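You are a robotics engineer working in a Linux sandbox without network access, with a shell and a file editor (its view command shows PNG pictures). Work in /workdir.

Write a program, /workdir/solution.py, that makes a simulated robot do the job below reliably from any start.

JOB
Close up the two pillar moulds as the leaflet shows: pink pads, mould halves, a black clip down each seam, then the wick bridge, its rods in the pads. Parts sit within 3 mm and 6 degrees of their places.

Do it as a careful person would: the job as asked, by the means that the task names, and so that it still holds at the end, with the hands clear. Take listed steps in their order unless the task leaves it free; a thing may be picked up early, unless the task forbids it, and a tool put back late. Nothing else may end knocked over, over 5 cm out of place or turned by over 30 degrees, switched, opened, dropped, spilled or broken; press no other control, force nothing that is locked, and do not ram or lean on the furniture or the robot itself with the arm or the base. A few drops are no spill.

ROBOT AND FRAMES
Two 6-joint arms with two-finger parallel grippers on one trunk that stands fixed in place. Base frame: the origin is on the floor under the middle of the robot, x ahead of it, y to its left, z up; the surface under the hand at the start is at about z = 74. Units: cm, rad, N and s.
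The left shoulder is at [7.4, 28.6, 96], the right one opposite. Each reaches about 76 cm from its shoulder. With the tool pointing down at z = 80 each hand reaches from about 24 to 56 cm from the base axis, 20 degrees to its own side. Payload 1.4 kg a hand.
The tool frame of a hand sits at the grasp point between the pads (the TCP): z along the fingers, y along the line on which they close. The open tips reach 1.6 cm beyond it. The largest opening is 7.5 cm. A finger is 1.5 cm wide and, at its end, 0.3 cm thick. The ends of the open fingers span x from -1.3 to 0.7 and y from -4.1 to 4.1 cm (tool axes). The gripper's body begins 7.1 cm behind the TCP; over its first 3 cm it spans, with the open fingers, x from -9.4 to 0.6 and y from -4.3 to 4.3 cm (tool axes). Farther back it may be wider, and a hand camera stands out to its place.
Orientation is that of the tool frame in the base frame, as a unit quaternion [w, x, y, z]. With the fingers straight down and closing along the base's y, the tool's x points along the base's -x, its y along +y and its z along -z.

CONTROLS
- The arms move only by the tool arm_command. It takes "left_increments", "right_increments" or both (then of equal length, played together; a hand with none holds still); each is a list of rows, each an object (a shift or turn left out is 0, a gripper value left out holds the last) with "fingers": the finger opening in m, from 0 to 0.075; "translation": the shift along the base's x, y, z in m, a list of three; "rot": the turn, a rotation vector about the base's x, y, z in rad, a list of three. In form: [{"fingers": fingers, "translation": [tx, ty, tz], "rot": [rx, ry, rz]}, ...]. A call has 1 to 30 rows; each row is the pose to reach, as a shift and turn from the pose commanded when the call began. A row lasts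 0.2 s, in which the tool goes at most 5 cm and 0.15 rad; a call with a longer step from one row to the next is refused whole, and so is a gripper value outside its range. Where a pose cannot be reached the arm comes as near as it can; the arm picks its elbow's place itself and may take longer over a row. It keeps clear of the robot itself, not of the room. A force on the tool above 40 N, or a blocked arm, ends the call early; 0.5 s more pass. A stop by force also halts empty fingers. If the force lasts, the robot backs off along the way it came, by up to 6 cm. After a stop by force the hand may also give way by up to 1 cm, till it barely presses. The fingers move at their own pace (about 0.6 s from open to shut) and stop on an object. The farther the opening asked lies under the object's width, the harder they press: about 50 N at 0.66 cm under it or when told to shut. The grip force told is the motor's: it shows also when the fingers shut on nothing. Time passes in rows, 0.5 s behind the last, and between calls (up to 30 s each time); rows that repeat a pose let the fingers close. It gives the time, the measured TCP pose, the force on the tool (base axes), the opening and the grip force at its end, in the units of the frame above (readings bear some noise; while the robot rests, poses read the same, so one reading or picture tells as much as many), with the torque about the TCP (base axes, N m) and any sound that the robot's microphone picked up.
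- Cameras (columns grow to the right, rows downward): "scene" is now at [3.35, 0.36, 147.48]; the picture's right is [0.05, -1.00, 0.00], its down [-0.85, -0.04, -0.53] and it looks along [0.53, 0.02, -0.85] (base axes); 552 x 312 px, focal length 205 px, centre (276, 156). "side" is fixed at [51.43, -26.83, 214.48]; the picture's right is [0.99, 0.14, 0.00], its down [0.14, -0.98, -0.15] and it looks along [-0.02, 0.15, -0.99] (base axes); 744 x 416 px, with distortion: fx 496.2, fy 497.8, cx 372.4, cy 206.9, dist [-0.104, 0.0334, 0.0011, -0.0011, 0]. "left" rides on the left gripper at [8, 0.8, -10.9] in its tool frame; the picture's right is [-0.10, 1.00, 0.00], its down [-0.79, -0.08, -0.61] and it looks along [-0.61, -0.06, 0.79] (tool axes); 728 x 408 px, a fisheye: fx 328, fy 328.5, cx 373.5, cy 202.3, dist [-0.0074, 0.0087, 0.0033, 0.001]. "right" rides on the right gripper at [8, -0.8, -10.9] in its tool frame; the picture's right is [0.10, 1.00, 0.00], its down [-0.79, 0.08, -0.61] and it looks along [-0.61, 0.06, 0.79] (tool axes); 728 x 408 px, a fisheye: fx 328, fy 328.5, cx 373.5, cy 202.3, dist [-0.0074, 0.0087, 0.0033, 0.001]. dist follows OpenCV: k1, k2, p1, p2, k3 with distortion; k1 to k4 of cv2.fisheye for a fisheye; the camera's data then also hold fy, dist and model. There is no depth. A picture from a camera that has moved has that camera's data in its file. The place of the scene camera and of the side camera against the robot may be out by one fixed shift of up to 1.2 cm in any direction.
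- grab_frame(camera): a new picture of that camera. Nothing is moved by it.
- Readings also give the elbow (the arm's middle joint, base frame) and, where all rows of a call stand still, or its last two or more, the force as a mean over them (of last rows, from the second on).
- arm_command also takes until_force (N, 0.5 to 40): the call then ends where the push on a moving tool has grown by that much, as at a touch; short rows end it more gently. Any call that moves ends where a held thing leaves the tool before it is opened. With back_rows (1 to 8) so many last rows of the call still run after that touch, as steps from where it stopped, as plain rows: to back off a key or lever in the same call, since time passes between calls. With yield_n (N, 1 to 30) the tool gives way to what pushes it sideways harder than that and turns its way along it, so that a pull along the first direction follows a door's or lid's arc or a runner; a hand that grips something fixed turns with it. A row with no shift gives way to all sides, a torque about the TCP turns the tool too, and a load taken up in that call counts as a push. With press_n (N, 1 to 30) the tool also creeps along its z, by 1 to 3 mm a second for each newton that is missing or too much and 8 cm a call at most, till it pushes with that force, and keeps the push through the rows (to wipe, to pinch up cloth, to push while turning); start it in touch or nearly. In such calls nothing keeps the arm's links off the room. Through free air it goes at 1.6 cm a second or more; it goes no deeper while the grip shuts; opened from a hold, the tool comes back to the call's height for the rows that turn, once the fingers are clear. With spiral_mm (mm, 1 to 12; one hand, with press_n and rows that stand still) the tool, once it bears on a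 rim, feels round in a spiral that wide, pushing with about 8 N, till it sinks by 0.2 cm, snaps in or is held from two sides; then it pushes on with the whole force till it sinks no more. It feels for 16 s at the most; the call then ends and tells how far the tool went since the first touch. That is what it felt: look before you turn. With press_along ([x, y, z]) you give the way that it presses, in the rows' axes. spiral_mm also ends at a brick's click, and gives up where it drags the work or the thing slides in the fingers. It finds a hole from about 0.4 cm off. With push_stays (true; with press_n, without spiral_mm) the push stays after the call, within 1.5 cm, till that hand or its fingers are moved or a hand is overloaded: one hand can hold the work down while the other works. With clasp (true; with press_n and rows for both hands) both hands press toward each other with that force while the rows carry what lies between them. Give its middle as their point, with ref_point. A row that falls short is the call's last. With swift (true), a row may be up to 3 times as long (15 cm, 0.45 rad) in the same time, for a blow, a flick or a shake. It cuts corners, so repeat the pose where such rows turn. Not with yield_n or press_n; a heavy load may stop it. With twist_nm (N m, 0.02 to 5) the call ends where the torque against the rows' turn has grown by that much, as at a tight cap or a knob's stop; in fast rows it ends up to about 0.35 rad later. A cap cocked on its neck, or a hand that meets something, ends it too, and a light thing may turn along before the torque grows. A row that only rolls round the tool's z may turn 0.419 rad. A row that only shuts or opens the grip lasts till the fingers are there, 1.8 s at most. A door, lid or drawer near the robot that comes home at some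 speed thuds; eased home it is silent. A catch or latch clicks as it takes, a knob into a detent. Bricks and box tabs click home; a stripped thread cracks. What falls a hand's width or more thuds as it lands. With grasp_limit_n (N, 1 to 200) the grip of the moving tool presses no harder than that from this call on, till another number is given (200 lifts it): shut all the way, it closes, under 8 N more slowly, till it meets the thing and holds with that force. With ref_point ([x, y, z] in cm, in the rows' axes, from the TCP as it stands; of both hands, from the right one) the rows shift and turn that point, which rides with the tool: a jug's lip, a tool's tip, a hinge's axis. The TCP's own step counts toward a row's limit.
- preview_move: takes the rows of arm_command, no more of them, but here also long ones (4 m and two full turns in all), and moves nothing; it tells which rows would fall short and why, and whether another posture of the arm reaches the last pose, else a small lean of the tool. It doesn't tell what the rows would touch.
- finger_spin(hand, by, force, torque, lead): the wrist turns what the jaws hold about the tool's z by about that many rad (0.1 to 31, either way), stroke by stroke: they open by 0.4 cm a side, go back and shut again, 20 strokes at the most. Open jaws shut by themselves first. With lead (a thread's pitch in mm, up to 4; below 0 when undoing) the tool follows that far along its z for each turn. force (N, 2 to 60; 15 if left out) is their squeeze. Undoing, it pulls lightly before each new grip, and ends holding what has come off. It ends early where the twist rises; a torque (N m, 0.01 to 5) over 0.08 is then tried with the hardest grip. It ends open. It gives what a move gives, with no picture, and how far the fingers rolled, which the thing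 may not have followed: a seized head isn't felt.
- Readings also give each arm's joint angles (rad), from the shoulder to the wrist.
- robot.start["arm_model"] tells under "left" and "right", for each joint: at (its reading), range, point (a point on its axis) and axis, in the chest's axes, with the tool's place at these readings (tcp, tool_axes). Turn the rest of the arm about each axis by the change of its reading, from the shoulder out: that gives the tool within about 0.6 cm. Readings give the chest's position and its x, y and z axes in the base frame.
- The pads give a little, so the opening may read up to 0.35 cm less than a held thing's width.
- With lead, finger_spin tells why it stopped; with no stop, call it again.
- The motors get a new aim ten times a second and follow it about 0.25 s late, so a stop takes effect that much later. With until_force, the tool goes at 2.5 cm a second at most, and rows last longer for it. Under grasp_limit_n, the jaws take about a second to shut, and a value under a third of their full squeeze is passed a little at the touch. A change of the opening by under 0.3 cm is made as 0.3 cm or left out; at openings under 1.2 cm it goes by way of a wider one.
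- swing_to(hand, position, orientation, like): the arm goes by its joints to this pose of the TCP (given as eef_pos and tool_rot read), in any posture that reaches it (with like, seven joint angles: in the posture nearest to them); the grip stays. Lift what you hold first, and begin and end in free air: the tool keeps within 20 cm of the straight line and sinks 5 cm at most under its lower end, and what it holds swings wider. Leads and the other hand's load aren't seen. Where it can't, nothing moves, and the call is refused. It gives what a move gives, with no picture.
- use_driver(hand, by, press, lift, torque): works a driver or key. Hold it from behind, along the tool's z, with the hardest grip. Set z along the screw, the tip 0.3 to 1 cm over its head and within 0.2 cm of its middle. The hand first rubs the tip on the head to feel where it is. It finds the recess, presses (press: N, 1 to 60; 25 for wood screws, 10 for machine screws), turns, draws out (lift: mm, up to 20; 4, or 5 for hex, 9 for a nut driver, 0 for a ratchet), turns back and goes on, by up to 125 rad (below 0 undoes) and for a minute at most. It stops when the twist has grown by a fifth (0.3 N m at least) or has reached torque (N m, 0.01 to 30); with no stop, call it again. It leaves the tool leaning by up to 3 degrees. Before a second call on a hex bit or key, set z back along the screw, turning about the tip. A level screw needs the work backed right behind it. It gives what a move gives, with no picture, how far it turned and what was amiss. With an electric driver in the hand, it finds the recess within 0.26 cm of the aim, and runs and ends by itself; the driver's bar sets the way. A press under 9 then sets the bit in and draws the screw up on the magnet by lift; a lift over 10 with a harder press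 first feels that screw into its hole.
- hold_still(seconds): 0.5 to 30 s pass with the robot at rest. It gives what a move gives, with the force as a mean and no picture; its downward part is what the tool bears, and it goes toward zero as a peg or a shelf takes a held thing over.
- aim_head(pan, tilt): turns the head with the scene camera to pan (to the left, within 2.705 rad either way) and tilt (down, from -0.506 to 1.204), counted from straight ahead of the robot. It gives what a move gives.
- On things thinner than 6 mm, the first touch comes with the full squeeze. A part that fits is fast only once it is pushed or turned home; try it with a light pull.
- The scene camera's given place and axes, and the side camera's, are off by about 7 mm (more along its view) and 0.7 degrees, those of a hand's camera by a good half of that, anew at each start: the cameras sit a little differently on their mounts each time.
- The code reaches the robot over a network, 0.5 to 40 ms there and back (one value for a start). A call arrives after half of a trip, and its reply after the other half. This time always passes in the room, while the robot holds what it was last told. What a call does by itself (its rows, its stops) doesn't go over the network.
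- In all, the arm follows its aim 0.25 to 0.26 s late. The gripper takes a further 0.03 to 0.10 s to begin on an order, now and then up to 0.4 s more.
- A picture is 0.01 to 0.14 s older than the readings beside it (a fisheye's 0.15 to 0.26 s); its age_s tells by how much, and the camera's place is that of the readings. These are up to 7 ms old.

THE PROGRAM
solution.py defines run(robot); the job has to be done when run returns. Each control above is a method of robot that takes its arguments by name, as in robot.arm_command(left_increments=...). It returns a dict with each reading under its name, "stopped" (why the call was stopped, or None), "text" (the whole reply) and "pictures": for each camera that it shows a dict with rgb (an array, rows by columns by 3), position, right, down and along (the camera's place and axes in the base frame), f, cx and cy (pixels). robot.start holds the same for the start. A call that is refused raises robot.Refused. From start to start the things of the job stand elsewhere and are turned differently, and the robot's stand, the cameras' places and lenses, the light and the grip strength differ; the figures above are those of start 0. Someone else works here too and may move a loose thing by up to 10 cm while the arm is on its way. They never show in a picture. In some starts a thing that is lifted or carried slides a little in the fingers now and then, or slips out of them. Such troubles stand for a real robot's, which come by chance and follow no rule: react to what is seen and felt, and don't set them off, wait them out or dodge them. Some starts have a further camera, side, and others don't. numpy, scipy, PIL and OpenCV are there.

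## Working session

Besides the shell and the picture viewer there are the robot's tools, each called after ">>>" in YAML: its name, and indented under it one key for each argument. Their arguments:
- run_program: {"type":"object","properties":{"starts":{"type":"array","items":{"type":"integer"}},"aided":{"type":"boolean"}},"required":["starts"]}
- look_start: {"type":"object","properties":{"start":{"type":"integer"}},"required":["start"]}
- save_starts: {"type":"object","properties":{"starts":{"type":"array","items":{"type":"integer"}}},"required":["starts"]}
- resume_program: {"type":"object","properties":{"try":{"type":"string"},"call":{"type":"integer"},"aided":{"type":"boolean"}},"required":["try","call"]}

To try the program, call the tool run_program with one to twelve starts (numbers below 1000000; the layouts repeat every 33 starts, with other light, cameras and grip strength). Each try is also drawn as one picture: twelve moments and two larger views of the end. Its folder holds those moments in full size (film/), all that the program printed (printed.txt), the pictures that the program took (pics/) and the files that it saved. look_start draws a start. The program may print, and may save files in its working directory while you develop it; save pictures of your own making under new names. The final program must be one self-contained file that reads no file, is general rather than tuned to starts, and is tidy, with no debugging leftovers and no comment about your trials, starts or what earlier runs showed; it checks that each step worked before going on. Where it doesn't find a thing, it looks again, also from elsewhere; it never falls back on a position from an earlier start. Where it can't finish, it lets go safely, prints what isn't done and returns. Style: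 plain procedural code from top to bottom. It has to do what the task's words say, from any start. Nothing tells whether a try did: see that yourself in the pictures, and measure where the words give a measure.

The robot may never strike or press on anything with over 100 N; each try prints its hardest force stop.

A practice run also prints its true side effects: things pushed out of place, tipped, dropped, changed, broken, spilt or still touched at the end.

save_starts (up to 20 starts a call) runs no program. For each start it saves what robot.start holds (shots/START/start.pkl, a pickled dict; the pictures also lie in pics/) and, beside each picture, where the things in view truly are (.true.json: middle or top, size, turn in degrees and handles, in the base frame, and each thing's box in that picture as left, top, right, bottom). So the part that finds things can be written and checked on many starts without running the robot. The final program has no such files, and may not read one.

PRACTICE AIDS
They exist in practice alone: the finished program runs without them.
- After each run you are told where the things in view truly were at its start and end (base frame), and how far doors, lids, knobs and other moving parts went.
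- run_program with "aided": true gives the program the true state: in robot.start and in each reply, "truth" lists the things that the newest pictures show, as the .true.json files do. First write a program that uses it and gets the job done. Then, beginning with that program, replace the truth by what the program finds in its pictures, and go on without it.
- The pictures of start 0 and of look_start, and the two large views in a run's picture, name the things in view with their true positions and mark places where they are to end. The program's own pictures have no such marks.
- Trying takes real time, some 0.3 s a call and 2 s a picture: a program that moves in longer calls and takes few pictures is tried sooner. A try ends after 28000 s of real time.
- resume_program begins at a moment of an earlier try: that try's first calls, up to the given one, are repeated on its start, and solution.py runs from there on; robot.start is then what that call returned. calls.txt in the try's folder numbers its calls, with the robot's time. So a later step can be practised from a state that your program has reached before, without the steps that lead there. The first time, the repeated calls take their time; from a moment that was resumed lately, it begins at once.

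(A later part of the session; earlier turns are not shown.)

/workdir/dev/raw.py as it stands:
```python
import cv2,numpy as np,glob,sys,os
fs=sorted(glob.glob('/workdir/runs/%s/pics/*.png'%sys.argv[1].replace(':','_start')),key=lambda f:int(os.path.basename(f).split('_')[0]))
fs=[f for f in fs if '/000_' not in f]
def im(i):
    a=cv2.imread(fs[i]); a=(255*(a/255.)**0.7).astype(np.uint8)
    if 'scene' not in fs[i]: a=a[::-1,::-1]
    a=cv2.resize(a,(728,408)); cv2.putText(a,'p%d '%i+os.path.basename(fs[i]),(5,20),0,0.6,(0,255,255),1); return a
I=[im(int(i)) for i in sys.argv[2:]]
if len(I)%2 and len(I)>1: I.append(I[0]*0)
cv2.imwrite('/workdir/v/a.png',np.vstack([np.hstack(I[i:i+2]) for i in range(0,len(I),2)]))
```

```bash
cd /workdir/runs; for d in 031_*; do echo $d; grep -E "seated|Setback|REPLY|moved|meets" $d/trace.txt | cut -c1-170; done
```

```text
031_start103
[27 p10 t46] seated pad6 0 [0.3 0.4 1.  0.  0.3 0.1] 50 0.97
[59 p24 t93] seated pad4 0 [-0.1  0.4  0.9 -0.2  0.4  0.3] 50 0.96
[107 p43 t166] seated half6 0 [-0.4 -0.4  0.5 -0.4  0.2 -0.1] 120 0.92
[156 p61 t245] seated half4 0 [-0.5 -0.3  0.5 -0.2 -0.1 -0. ] 117 0.95
[180 p71 t278] seated half6 0 [ 0.5 -0.6  0.1  0.   0.2  0.3] 74 0.97
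[198 p77 t307] SETBACK the hand meets something 
[248 p97 t383] seated half4 0 [ 0.1 -0.1 -0.   0.2  0.4  0.5] 68 0.94
[280 p111 t429] seated clip 0 [-0.4 -0.7 -0.1 -0.1 -0.5 -0.2] 18 0.99
[297 p118 t450] seated clip 0 [-0.2  0.5 -0.2 -0.2 -0.3  0.7] 20 0.99
[350 p140 t526] seated clip 0 [ 0.9  0.7  0.2  0.1  1.2 -0.3] 28 0.91
[363 p145 t544] seated clip 0 [-0.   0.8  0.3  0.   0.5 -0.1] 26 0.92
[405 p164 t604] seated clip 0 [ 0.  -1.5 -0.3 -0.3  1.3 -0.2] 37 0.91
[418 p169 t621] seated clip 0 [-0.  -0.4 -0.5 -0.1  1.2  0.2] 39 0.95
[472 p191 t700] seated clip 0 [-0.4 -0.2 -0.5 -1.1  0.4 -0.1] 53 0.98
[487 p197 t720] seated clip 0 [ 1.1 -0.2 -0.1 -1.1  1.2 -0.1] 52 0.98
[519 p211 t763] seated bridge 0 [-0.1 -2.4 -0.1  0.3  0.4  0.8] 125 0.93
[547 p223 t802] seated bridge 0 [-0.1  0.3  0.  -0.  -0.6  0.3] 119 0.97
031_start146
[29 p11 t48] seated pad6 0 [ 0.2  0.4  0.8  0.1 -0.2  0.2] 49 0.92
[57 p23 t91] seated pad4 0 [-0.2 -0.   0.8  0.4  0.4 -0.1] 43 0.88
[84 p33 t134] seated half6 0 [0.2 0.5 0.4 0.4 0.2 0.2] 119 0.88
[108 p42 t172] seated half4 0 [-0.7 -1.2  1.   0.  -0.2  0.3] 90 0.87
[133 p51 t212] seated half6 0 [ 0.  -0.7  0.3  0.1 -0.1  0.1] 23 0.85
[159 p61 t251] seated half4 0 [0.6 0.1 0.1 0.1 0.3 0. ] 58 0.97
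[184 p72 t284] seated clip 0 [-0.5  1.  -0.   0.5  0.4 -0. ] 35 0.94
[195 p76 t298] seated clip 0 [-0.8 -0.3 -0.   0.5  0.3  0.4] 35 0.95
[256 p102 t390] seated clip 0 [-0.3 -0.7 -0.1 -0.3  0.5 -0.2] 9 0.91
[273 p109 t415] seated clip 0 [-0.   0.8 -0.1 -0.3  0.3 -0. ] 9 0.88
[310 p125 t470] seated clip 0 [ 0.9  1.5 -0.5 -0.2  1.8  1.2] 40 0.9
[325 p131 t490] seated clip 0 [ 1.   1.1 -0.6 -0.2  2.   1.1] 38 0.91
[358 p145 t536] seated clip 0 [-0.4 -1.6  0.4  0.1  1.2 -0.2] 31 0.84
[373 p151 t555] seated clip 0 [-0.2 -1.   0.4  0.   1.5  0.5] 33 0.83
[407 p165 t605] seated bridge 0 [-0.1  0.4 -0.2 -0.1 -0.  -0.1] 111 0.96
031_start150
[28 p10 t47] seated pad6 0 [ 0.5  0.2  0.9 -0.4  0.5 -0. ] 49 0.96
[71 p29 t108] seated pad4 0 [-0.  -0.1  0.6 -0.8  0.1 -0.9] 46 0.95
[98 p40 t152] seated half6 0 [-0.4  0.7  0.2  0.1 -0.   0.5] 107 0.96
[125 p51 t192] seated half4 0 [ 0.9  0.4  0.2 -0.  -0.   0. ] 121 0.97
[148 p60 t228] seated half6 0 [ 0.3 -1.   0.1  0.5  0.6 -0.4] 25 0.85
[175 p71 t269] seated half4 0 [-0.7 -0.1  0.4 -0.4 -0.1  0.1] 35 0.93
[235 p95 t367] seated clip 0 [-0.4 -0.  -0.   0.3  0.1  0.4] 13 0.94
[248 p100 t385] seated clip 0 [-0.1 -0.1 -0.2 -0.2  0.8  0.6] 18 0.97
[298 p120 t465] seated clip 0 [-0.1 -0.5  0.4 -0.1 -0.3  0.6] 46 0.97
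[307 p123 t476] seated clip 0 [-0.1 -0.9  0.6  0.1 -0.1  0. ] 48 0.96
[363 p145 t570] seated clip 0 [-0.2 -0.6  0.3 -0.2  1.1 -0.3] 44 0.87
[376 p150 t586] seated clip 0 [-0.3 -0.1  0.2 -0.1  0.8  0.8] 43 0.92
[413 p166 t643] seated clip 0 [ 0.7  1.8 -0.1 -0.4  1.3  0.6] 58 0.94
[432 p174 t669] seated clip 0 [ 0.6  0.1 -0.1 -0.4  1.2 -1. ] 58 0.92
[467 p189 t724] seated bridge 0 [ 0.4 -0.8  0.1  0.3 -0.9  0.3] 131 0.93
031_start157
[35 p14 t54] seated pad6 0 [-0.4 -0.1  0.7  0.3  0.1 -0.1] 36 0.98
[69 p29 t107] seated pad4 0 [-0.3 -0.3  0.6  0.  -0.3 -0.2] 42 0.92
[93 p38 t147] seated half6 0 [ 0.  -0.6  0.3  0.2  0.  -0. ] 118 0.97
[142 p57 t227] seated half4 0 [ 0.4 -0.3  0.2  0.1 -0.4 -0.3] 109 0.97
[166 p67 t260] seated half6 0 [-0.4 -0.   0.1 -0.2  0.  -0.2] 79 0.97
[216 p86 t341] seated half4 0 [-0.   0.3  0.2 -0.1  0.4  0.5] 30 0.98
[266 p107 t412] seated clip 0 [ 0.4 -0.1 -0.2  0.6  1.4 -0.1] 45 0.9
[279 p112 t429] seated clip 0 [ 0.5  0.2 -0.2  0.6  1.3 -0.4] 45 0.96
[330 p133 t510] seated clip 0 [-0.2  0.5 -0.1 -0.5  1.   0.7] 46 0.98
[341 p137 t524] seated clip 0 [-0.3  0.6  0.  -0.6  0.4  0.8] 46 0.98
[397 p160 t611] seated clip 0 [-0.3  0.4 -0.2 -0.6  0.5 -0.2] 45 0.96
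[410 p165 t629] seated clip 0 [ 0.9 -0.7  0.1 -0.6  0.9 -0.6] 44 0.96
[462 p187 t708] seated clip 0 [-0.4  1.1  0.5  0.1 -0.4  0.7] 44 0.95
[477 p193 t728] seated clip 0 [-0.2  0.4  0.4  0.2  0.3  0.3] 44 0.96
[504 p203 t779] SETBACK something has been moved 
[509 p204 t786] SETBACK something has been moved 
[546 p219 t841] seated bridge 0 [ 0.  -0.2  0.1 -0.  -0.2  0.4] 24 0.98
```

View /workdir/runs/031_start157/film.png

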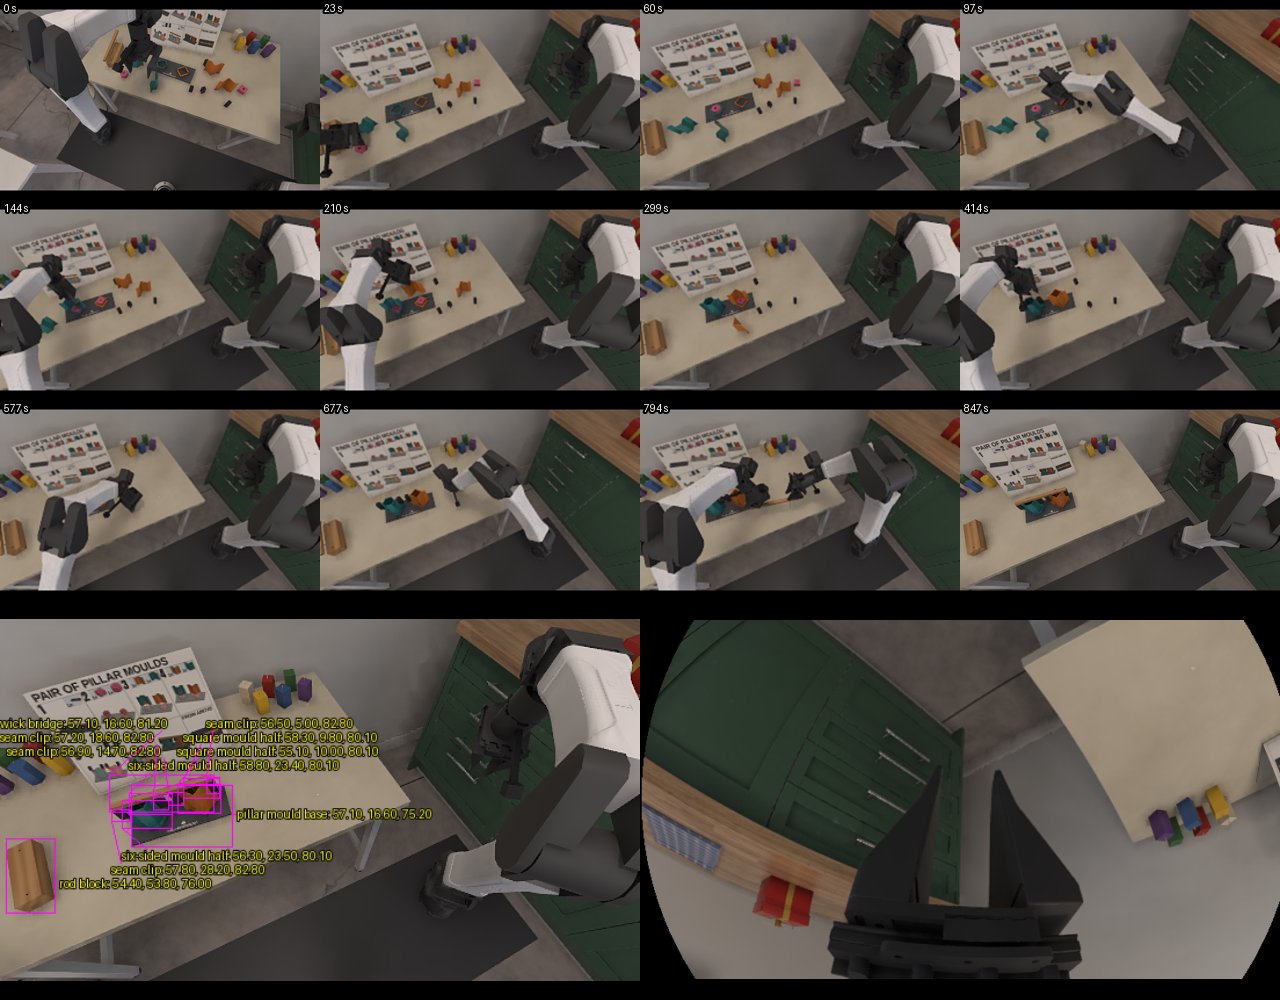

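```bash
cd /workdir/runs; sed -n '/^\[480 /,/^\[546 /p' 031_start157/trace.txt | cut -c1-200 | head -90; echo; grep -n "something has been moved" -B12 ../dev/src/*.py | cut -c1-190
```

```text
../dev/src/9_job.py-166-
../dev/src/9_job.py-167-
../dev/src/9_job.py-168-def choose_part(name):
../dev/src/9_job.py-169-    """The part to take next: the last one marked for a detour, else one for this seat that was begun with or is nearest."""
../dev/src/9_job.py-170-    kind, seat = SEATS[name]
../dev/src/9_job.py-171-    seat = place(WORLD["base"]) @ seat
../dev/src/9_job.py-172-    parts = sorted((part for part in loose_parts() if part["detour"]), key=lambda part: part["set aside"])[-1:] or find(kind)
../dev/src/9_job.py-173-    thing = min(parts, key=lambda part: (not part["begun"], part["kind"] == "unread clip", apart(place(part), seat)[0]))
../dev/src/9_job.py-174-    thing["begun"] = True
../dev/src/9_job.py-175-    if thing["kind"] == "unread clip":
../dev/src/9_job.py-176-        inspect_clip(thing)
../dev/src/9_job.py-177-    if thing["state"] == "lost":
../dev/src/9_job.py:178:        raise Setback("something has been moved")
--
../dev/src/9_job.py-202-        thing["fell"] = True
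../dev/src/9_job.py-203-        forget(thing)
../dev/src/9_job.py-204-        raise Setback("the part slipped out of the fingers")
../dev/src/9_job.py-205-
../dev/src/9_job.py-206-
../dev/src/9_job.py-207-def watch(hand, target):
../dev/src/9_job.py-208-    """Look with a hand, and make sure that its load is still in it and its target still there."""
../dev/src/9_job.py-209-    before = target_pose(target)
../dev/src/9_job.py-210-    check_hold(hand)
../dev/src/9_job.py-211-    look(hand)
../dev/src/9_job.py-212-    distance, angle = apart(before, target_pose(target))
../dev/src/9_job.py-213-    if distance > 2 or angle > 10 * DEG or any(rides_on(body, lost) for body, _ in target for lost in things("lost")):
../dev/src/9_job.py:214:        raise Setback("something has been moved")
```

```bash
cd /workdir/runs; awk '{n=substr($1,2)+0; if(n>=180&&n<=215)print}' 031_start103/trace.txt | cut -c1-220 | head -70; grep -n "meets something" -B22 ../dev/src/*.py | cut -c1-190
```

```text
[180 p71 t278] stripe 20 [ 0. -1.  0.  0.  0.  0.] [ 2. -1. -1. -1. -1.  0.]
[180 p71 t278] stripe 21 [ 0.  0.  0. -1.  0.  0.] [ 0.  0.  0. -1.  0.  0.]
[180 p71 t278] stripe 22 [2. 0. 0. 0. 0. 0.] [ 3. -1. -1. -1. -1.  0.]
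[180 p71 t278] stripe 23 [ 0.  0. -1. -1.  0.  0.] [ 0.  0. -1. -1.  0.  0.]
[180 p71 t278] seated half6 0 [ 0.5 -0.6  0.1  0.   0.2  0.3] 74 0.97
[180 p71 t278] JOB front square half
[180 p71 t278] plan half4 loose right tilt -12 extra 0.0 cost 3.55 direct 11.1 pick 0.0 seat 1.55 [36. 14.]
[183 p72 t286] stripe 20 [ 0. -1. -1.  0.  0.  0.] [ 2. -1. -1. -1. -1.  0.]
[183 p72 t286] stripe 21 [2. 0. 0. 0. 0. 0.] [ 0.  0.  0. -1.  0.  0.]
[183 p72 t286] stripe 22 [2. 0. 0. 0. 0. 0.] [ 3. -1. -1. -1. -1.  0.]
[183 p72 t286] stripe 23 [0. 0. 0. 0. 0. 0.] [ 0.  0. -1. -1.  0.  0.]
[185 p73 t289] stripe 20 [ 0. -1. -1.  0.  0.  0.] [ 2. -1. -1. -1. -1.  0.]
[185 p73 t289] stripe 21 [2. 0. 0. 0. 0. 0.] [ 2. -1. -1. -1. -1.  0.]
[185 p73 t289] stripe 23 [-1.  0.  0. -1.  0.  0.] [ 0.  0. -1. -1.  0.  0.]
[185 p73 t289]   miss [-0.   0.   2.6] [ 1.3 -2.9  1.8] [ 0.1 -0.2 -0.3]
[187 p74 t292] stripe 20 [ 0. -1. -1.  0.  0.  0.] [ 2. -1. -1. -1. -1.  0.]
[187 p74 t292] stripe 21 [2. 0. 0. 0. 0. 0.] [ 3. -1. -1. -1. -1.  0.]
[187 p74 t292] stripe 23 [ 0.  0. -1. -1.  0.  0.] [ 0. -1. -1. -1. -1.  0.]
[187 p74 t292]   miss [-0.   0.   2.6] [-0.2 -1.1 -1. ] [-0.1  0.3 -0.1]
[189 p75 t294] stripe 20 [ 0. -1. -1.  0.  0.  0.] [ 2. -1. -1. -1. -1.  0.]
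[189 p75 t294] stripe 21 [2. 0. 0. 0. 0. 0.] [ 3. -1. -1. -1. -1.  0.]
[189 p75 t294] stripe 23 [ 0.  0. -1. -1.  0.  0.] [ 0. -1. -1. -1. -1.  0.]
[189 p75 t294]   miss [-0.  0.  0.] [-0.4 -0.2 -4.5] [-0.1  0.   0. ]
[191 p76 t297] stripe 20 [ 0. -1. -1.  0.  0.  0.] [ 2. -1. -1. -1. -1.  0.]
[191 p76 t297] stripe 21 [2. 0. 0. 0. 0. 0.] [ 3. -1. -1. -1. -1.  0.]
[191 p76 t297] stripe 23 [ 0.  0. -1. -1.  0.  0.] [ 0. -1. -1. -1. -1.  0.]
[191 p76 t297]   miss [-0.  0.  0.] [-0.4 -0.3 -4.2] [-0.1 -0.   0.2]
[193 p77 t299] stripe 20 [ 0. -1. -1.  0.  0.  0.] [ 2. -1. -1. -1. -1.  0.]
[193 p77 t299] stripe 21 [2. 0. 0. 0. 0. 0.] [ 3. -1. -1. -1. -1.  0.]
[193 p77 t299] stripe 23 [ 0.  0. -1. -1.  0.  0.] [ 0. -1. -1. -1. -1.  0.]
[193 p77 t299]   miss [-0.  0.  0.] [-0.4 -0.3 -4.1] [-0.3  0.   0.1]
[198 p77 t307] SETBACK the hand meets something 
[198 p77 t307] JOB front square half
[198 p77 t307] plan half4 loose right tilt 20 extra 0.0 cost 3.57 direct 10.96 pick 0.0 seat 1.54 [33. 16.]
[200 p78 t312] stripe 20 [ 0.  0. -1.  0.  0.  0.] [ 2. -1. -1. -1. -1.  0.]
[200 p78 t312] stripe 21 [2. 0. 0. 0. 0. 0.] [ 3. -1. -1. -1. -1.  0.]
[200 p78 t312] stripe 22 [ 0. -1.  0.  0.  0.  0.] [ 3. -1. -1. -1. -1.  0.]
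[200 p78 t312] stripe 23 [0. 0. 0. 0. 0. 0.] [ 0. -1. -1. -1. -1.  0.]
[200 p78 t312] reconsider half4 19 151 0.98 152 0.98 0.92 0.0 0
[202 p79 t315] stripe 20 [ 0.  0. -1.  0.  0.  0.] [ 2. -1. -1. -1. -1.  0.]
[202 p79 t315] stripe 21 [2. 0. 0. 0. 0. 0.] [ 3. -1. -1. -1. -1.  0.]
[202 p79 t315] stripe 22 [ 0. -1.  0.  0.  0.  0.] [ 3. -1. -1. -1. -1.  0.]
[202 p79 t315]   miss [0.  0.  2.6] [ 0.  -1.9 -1.1] [ 0.1 -0.  -0.4]
[204 p80 t318] stripe 20 [ 0.  0. -1.  0.  0.  0.] [ 2. -1. -1. -1. -1.  0.]
[204 p80 t318] stripe 21 [2. 0. 0. 0. 0. 0.] [ 3. -1. -1. -1. -1.  0.]
[204 p80 t318] stripe 22 [ 0. -1.  0.  0.  0.  0.] [ 3. -1. -1. -1. -1.  0.]
[204 p80 t318]   miss [0. 0. 0.] [-1.3 -0.  -0.3] [0.1 0.2 0.1]
[205 p80 t319] closed 0.21
[207 p81 t322] stripe 20 [ 0.  0. -1.  0.  0.  0.] [ 2. -1. -1. -1. -1.  0.]
[207 p81 t322] stripe 22 [ 0. -1.  0.  0.  0.  0.] [ 3. -1. -1. -1. -1.  0.]
[207 p81 t322] JOB front square half
[207 p81 t322] plan half4 held right tilt 0 extra 0.0 cost 3.44 direct inf pick 0.0 seat 1.53 [33. 16.]
[211 p83 t329]   miss [0.  0.  0.7] [-2.5 -2.7 -7.8] [-0.7  0.6  0.2]
[213 p84 t332]   miss [0.  0.  0.7] [ 0.  -0.5 -1.2] [-0.1  0.2  0.2]
../dev/src/7_motion.py-94-def lagging(hand):
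../dev/src/7_motion.py-95-    distance, angle = apart(WORLD["arms"][hand]["command"], WORLD["arms"][hand]["eye"]["reading"])
../dev/src/7_motion.py-96-    return distance > 1.8 or angle > 4 * DEG
../dev/src/7_motion.py-97-
../dev/src/7_motion.py-98-
../dev/src/7_motion.py-99-def ease_off(hand):
../dev/src/7_motion.py-100-    """Stop pushing, and stay put. If the arm still lags then, the robot has given up a command by itself."""
../dev/src/7_motion.py-101-    arm = WORLD["arms"][hand]
../dev/src/7_motion.py-102-    play(hand, rows_along(hand, [arm["eye"]["reading"]], 1.0))
../dev/src/7_motion.py-103-    if lagging(hand):
../dev/src/7_motion.py-104-        TRACE("resync", apart(arm["command"], arm["eye"]["reading"]))
../dev/src/7_motion.py-105-        arm["command"] = arm["eye"]["reading"]
../dev/src/7_motion.py-106-
../dev/src/7_motion.py-107-
../dev/src/7_motion.py-108-def steer(hand, goal):
../dev/src/7_motion.py-109-    """Come down on a pose close by, every joint arriving from the same side each time, so that its slack repeats."""
../dev/src/7_motion.py-110-    joints = solve_arm(hand, command_for(hand, within_reach(hand, goal)))[0]
../dev/src/7_motion.py-111-    way = [tool_pose(hand, np.clip(joints + share * WIND_UP, JOINT_LOW, JOINT_HIGH)) for share in (1, 0.6, 0.3, 0.1, 0, 0)]
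../dev/src/7_motion.py-112-    play(hand, rows_along(hand, way[:1], 2.0) + way)
../dev/src/7_motion.py-113-    lag = step_between(way[-1], WORLD["arms"][hand]["eye"]["reading"])[:3]
../dev/src/7_motion.py-114-    if lag[2] > 1.5 or np.linalg.norm(lag) > 2.5:
../dev/src/7_motion.py-115-        ease_off(hand)
../dev/src/7_motion.py:116:        raise Setback("the hand meets something")
```

```bash
cd /workdir/runs; awk '{n=substr($1,2)+0; if(n>=477&&n<=549)print}' 031_start157/trace.txt | grep -v stripe | cut -c1-220 | head -70; cd ../dev; export OMP_NUM_THREADS=1; python raw.py 031:157 202 203 204 205 206 207
```

```text
[477 p193 t728] seated clip 0 [-0.2  0.4  0.4  0.2  0.3  0.3] 44 0.96
[477 p193 t728] JOB wick bridge
[477 p193 t728] plan bridge stored left tilt 20 extra 0.4 cost 9.91 direct inf pick 0.0 seat 6.99 [41. -8.]
[483 p195 t743]   miss [-0.   0.   2.6] [-3.6  1.1 -0.6] [0.2 0.8 0.7]
[485 p196 t746]   miss [-0.   0.   2.6] [ 0.4 -1.5 -1. ] [-0.2  0.  -0.2]
[487 p197 t748]   miss [-0.  0.  0.] [-0.7  0.3  0.3] [ 0.3 -0.1  0.1]
[488 p197 t750] closed 1.5
[491 p198 t754] JOB wick bridge
[491 p198 t754] plan bridge held left tilt 0 extra 0.0 cost 9.1 direct inf pick 0.0 seat 6.79 [41. -8.]
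[493 p199 t760] JOB wick bridge
[493 p199 t760] plan bridge held right tilt 60 extra 0.4 cost 7.2 direct 7.2 pick 0.0 seat 6.75 None
[497 p201 t768]   miss [-0.  -0.   2.6] [-0.7 -3.2 -0.3] [ 0.1  0.  -0.9]
[499 p202 t771]   miss [-0.  -0.   2.6] [-0.6 -0.4  0.2] [0.2 0.4 0.3]
[501 p203 t774] slid bridge 0.62 0.75 37 [-15.2  -1.1  -9.6   0.2  -7.4   0.8]
[504 p203 t779] SETBACK something has been moved 
[504 p203 t779] JOB wick bridge
[504 p203 t779] plan bridge held right tilt 60 extra 0.4 cost 7.44 direct 7.44 pick 0.0 seat 6.99 None
[506 p204 t780] slid bridge 0.32 0.97 134 [14.3  0.1  9.2 -0.1  6.8 -0.2]
[509 p204 t786] SETBACK something has been moved 
[509 p204 t786] JOB wick bridge
[509 p204 t786] plan bridge held right tilt 66 extra 0.3 cost 8.03 direct 8.03 pick 0.0 seat 7.03 None
[513 p206 t791]   miss [-0.  -0.1  2.6] [ 1.4 -3.7  1.7] [ 0.6 -0.1 -0.6]
[515 p207 t794]   miss [-0.  -0.1  2.6] [-0.6 -0.6 -1.8] [ 0.1 -0.1 -0. ]
[517 p208 t797]   miss [-0. -0.  0.] [0.1 1.6 1.4] [-0.3  0.1 -0.4]
[519 p209 t800]   miss [-0. -0.  0.] [-1.1  0.7 -0.5] [-0.1  0.2 -0.1]
[520 p209 t802] closed 1.5
[526 p210 t813] slid bridge 0.75 0.85 21 [ 3.6 -0.2 -1.7 -0.   1.2 -0. ]
[526 p210 t813] JOB wick bridge
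[526 p210 t813] plan bridge held right tilt 0 extra 0.0 cost 0.95 direct 0.95 pick 0.0 seat 0.95 None
[530 p212 t819]   miss [0.  0.  9.8] [ 4.  -3.3  7.4] [ 0.7 -1.2  0.3]
[532 p213 t822]   miss [0.  0.  9.8] [ 0.2 -1.  -1.6] [-0.1  0.  -0.2]
[534 p214 t825]   miss [0. 0. 5.] [ 0.6  0.3 -7.3] [-0.1  0.3 -0.1]
[536 p215 t828]   miss [0.  0.  2.3] [0.7 0.8 0.7] [ 0.  -0.2  0.4]
[538 p216 t830] pressed 0 [ 2.1 -0.9  4.9] [-0.1 -0.2 -0.5]
[540 p217 t833]   miss [0.  0.  0.5] [0.7 0.4 0.2] [ 0.   0.1 -0.4]
[542 p218 t834] pressed 0.0 [ 0.2 -0.5  1.1] [0.3 0.1 0.1]
[546 p219 t841] seated bridge 0 [ 0.  -0.2  0.1 -0.  -0.2  0.4] 24 0.98
[549 p220 t847] 
[549 p220 t847] END cpu 89.45365861
```

View /workdir/v/a.png

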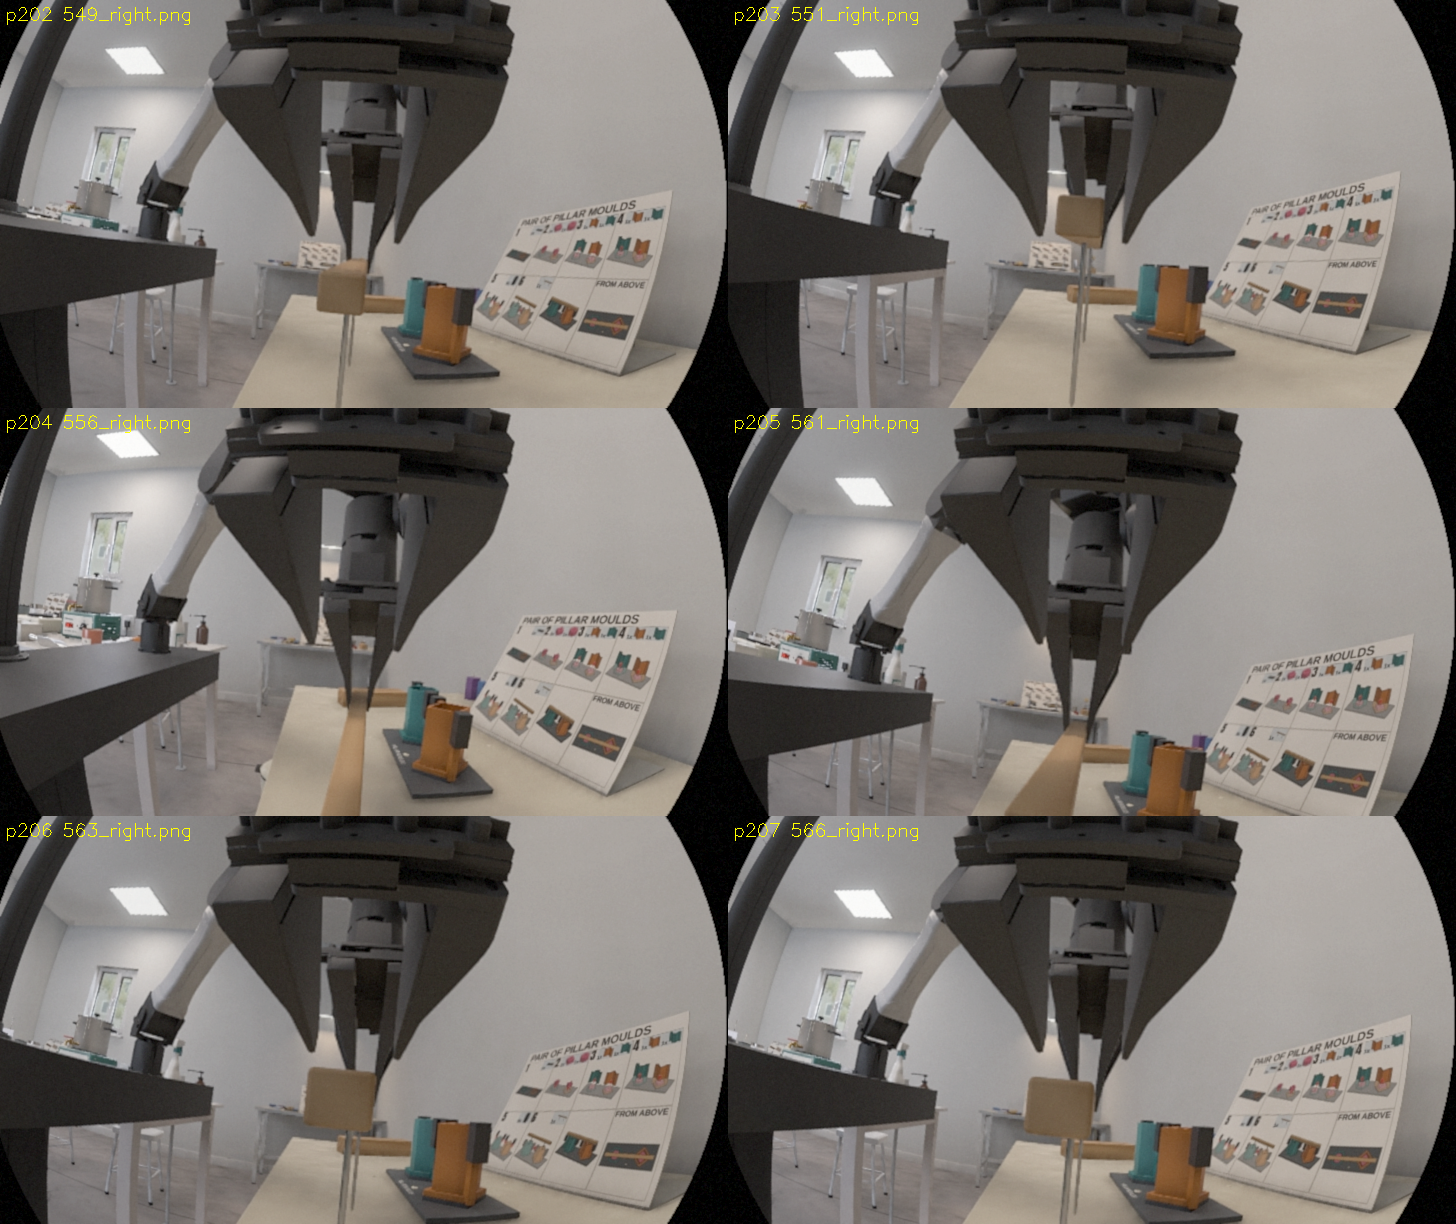

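```bash
cd /workdir/dev; cp -r src src_v11; python build.py final; cp ../solution.py final_v11.py; grep -c TRACE ../solution.py; grep -nE "open\(|pickle|truth|import " ../solution.py; python -m pyflakes ../solution.py 2>&1 | head
```

```text
2204 lines
0
8:import functools
10:import cv2
11:import numpy as np
12:from scipy.linalg import block_diag
13:from scipy.ndimage import gaussian_filter
14:from scipy.optimize import minimize
15:from scipy.spatial.transform import Rotation
python3.13: No module named pyflakes
```

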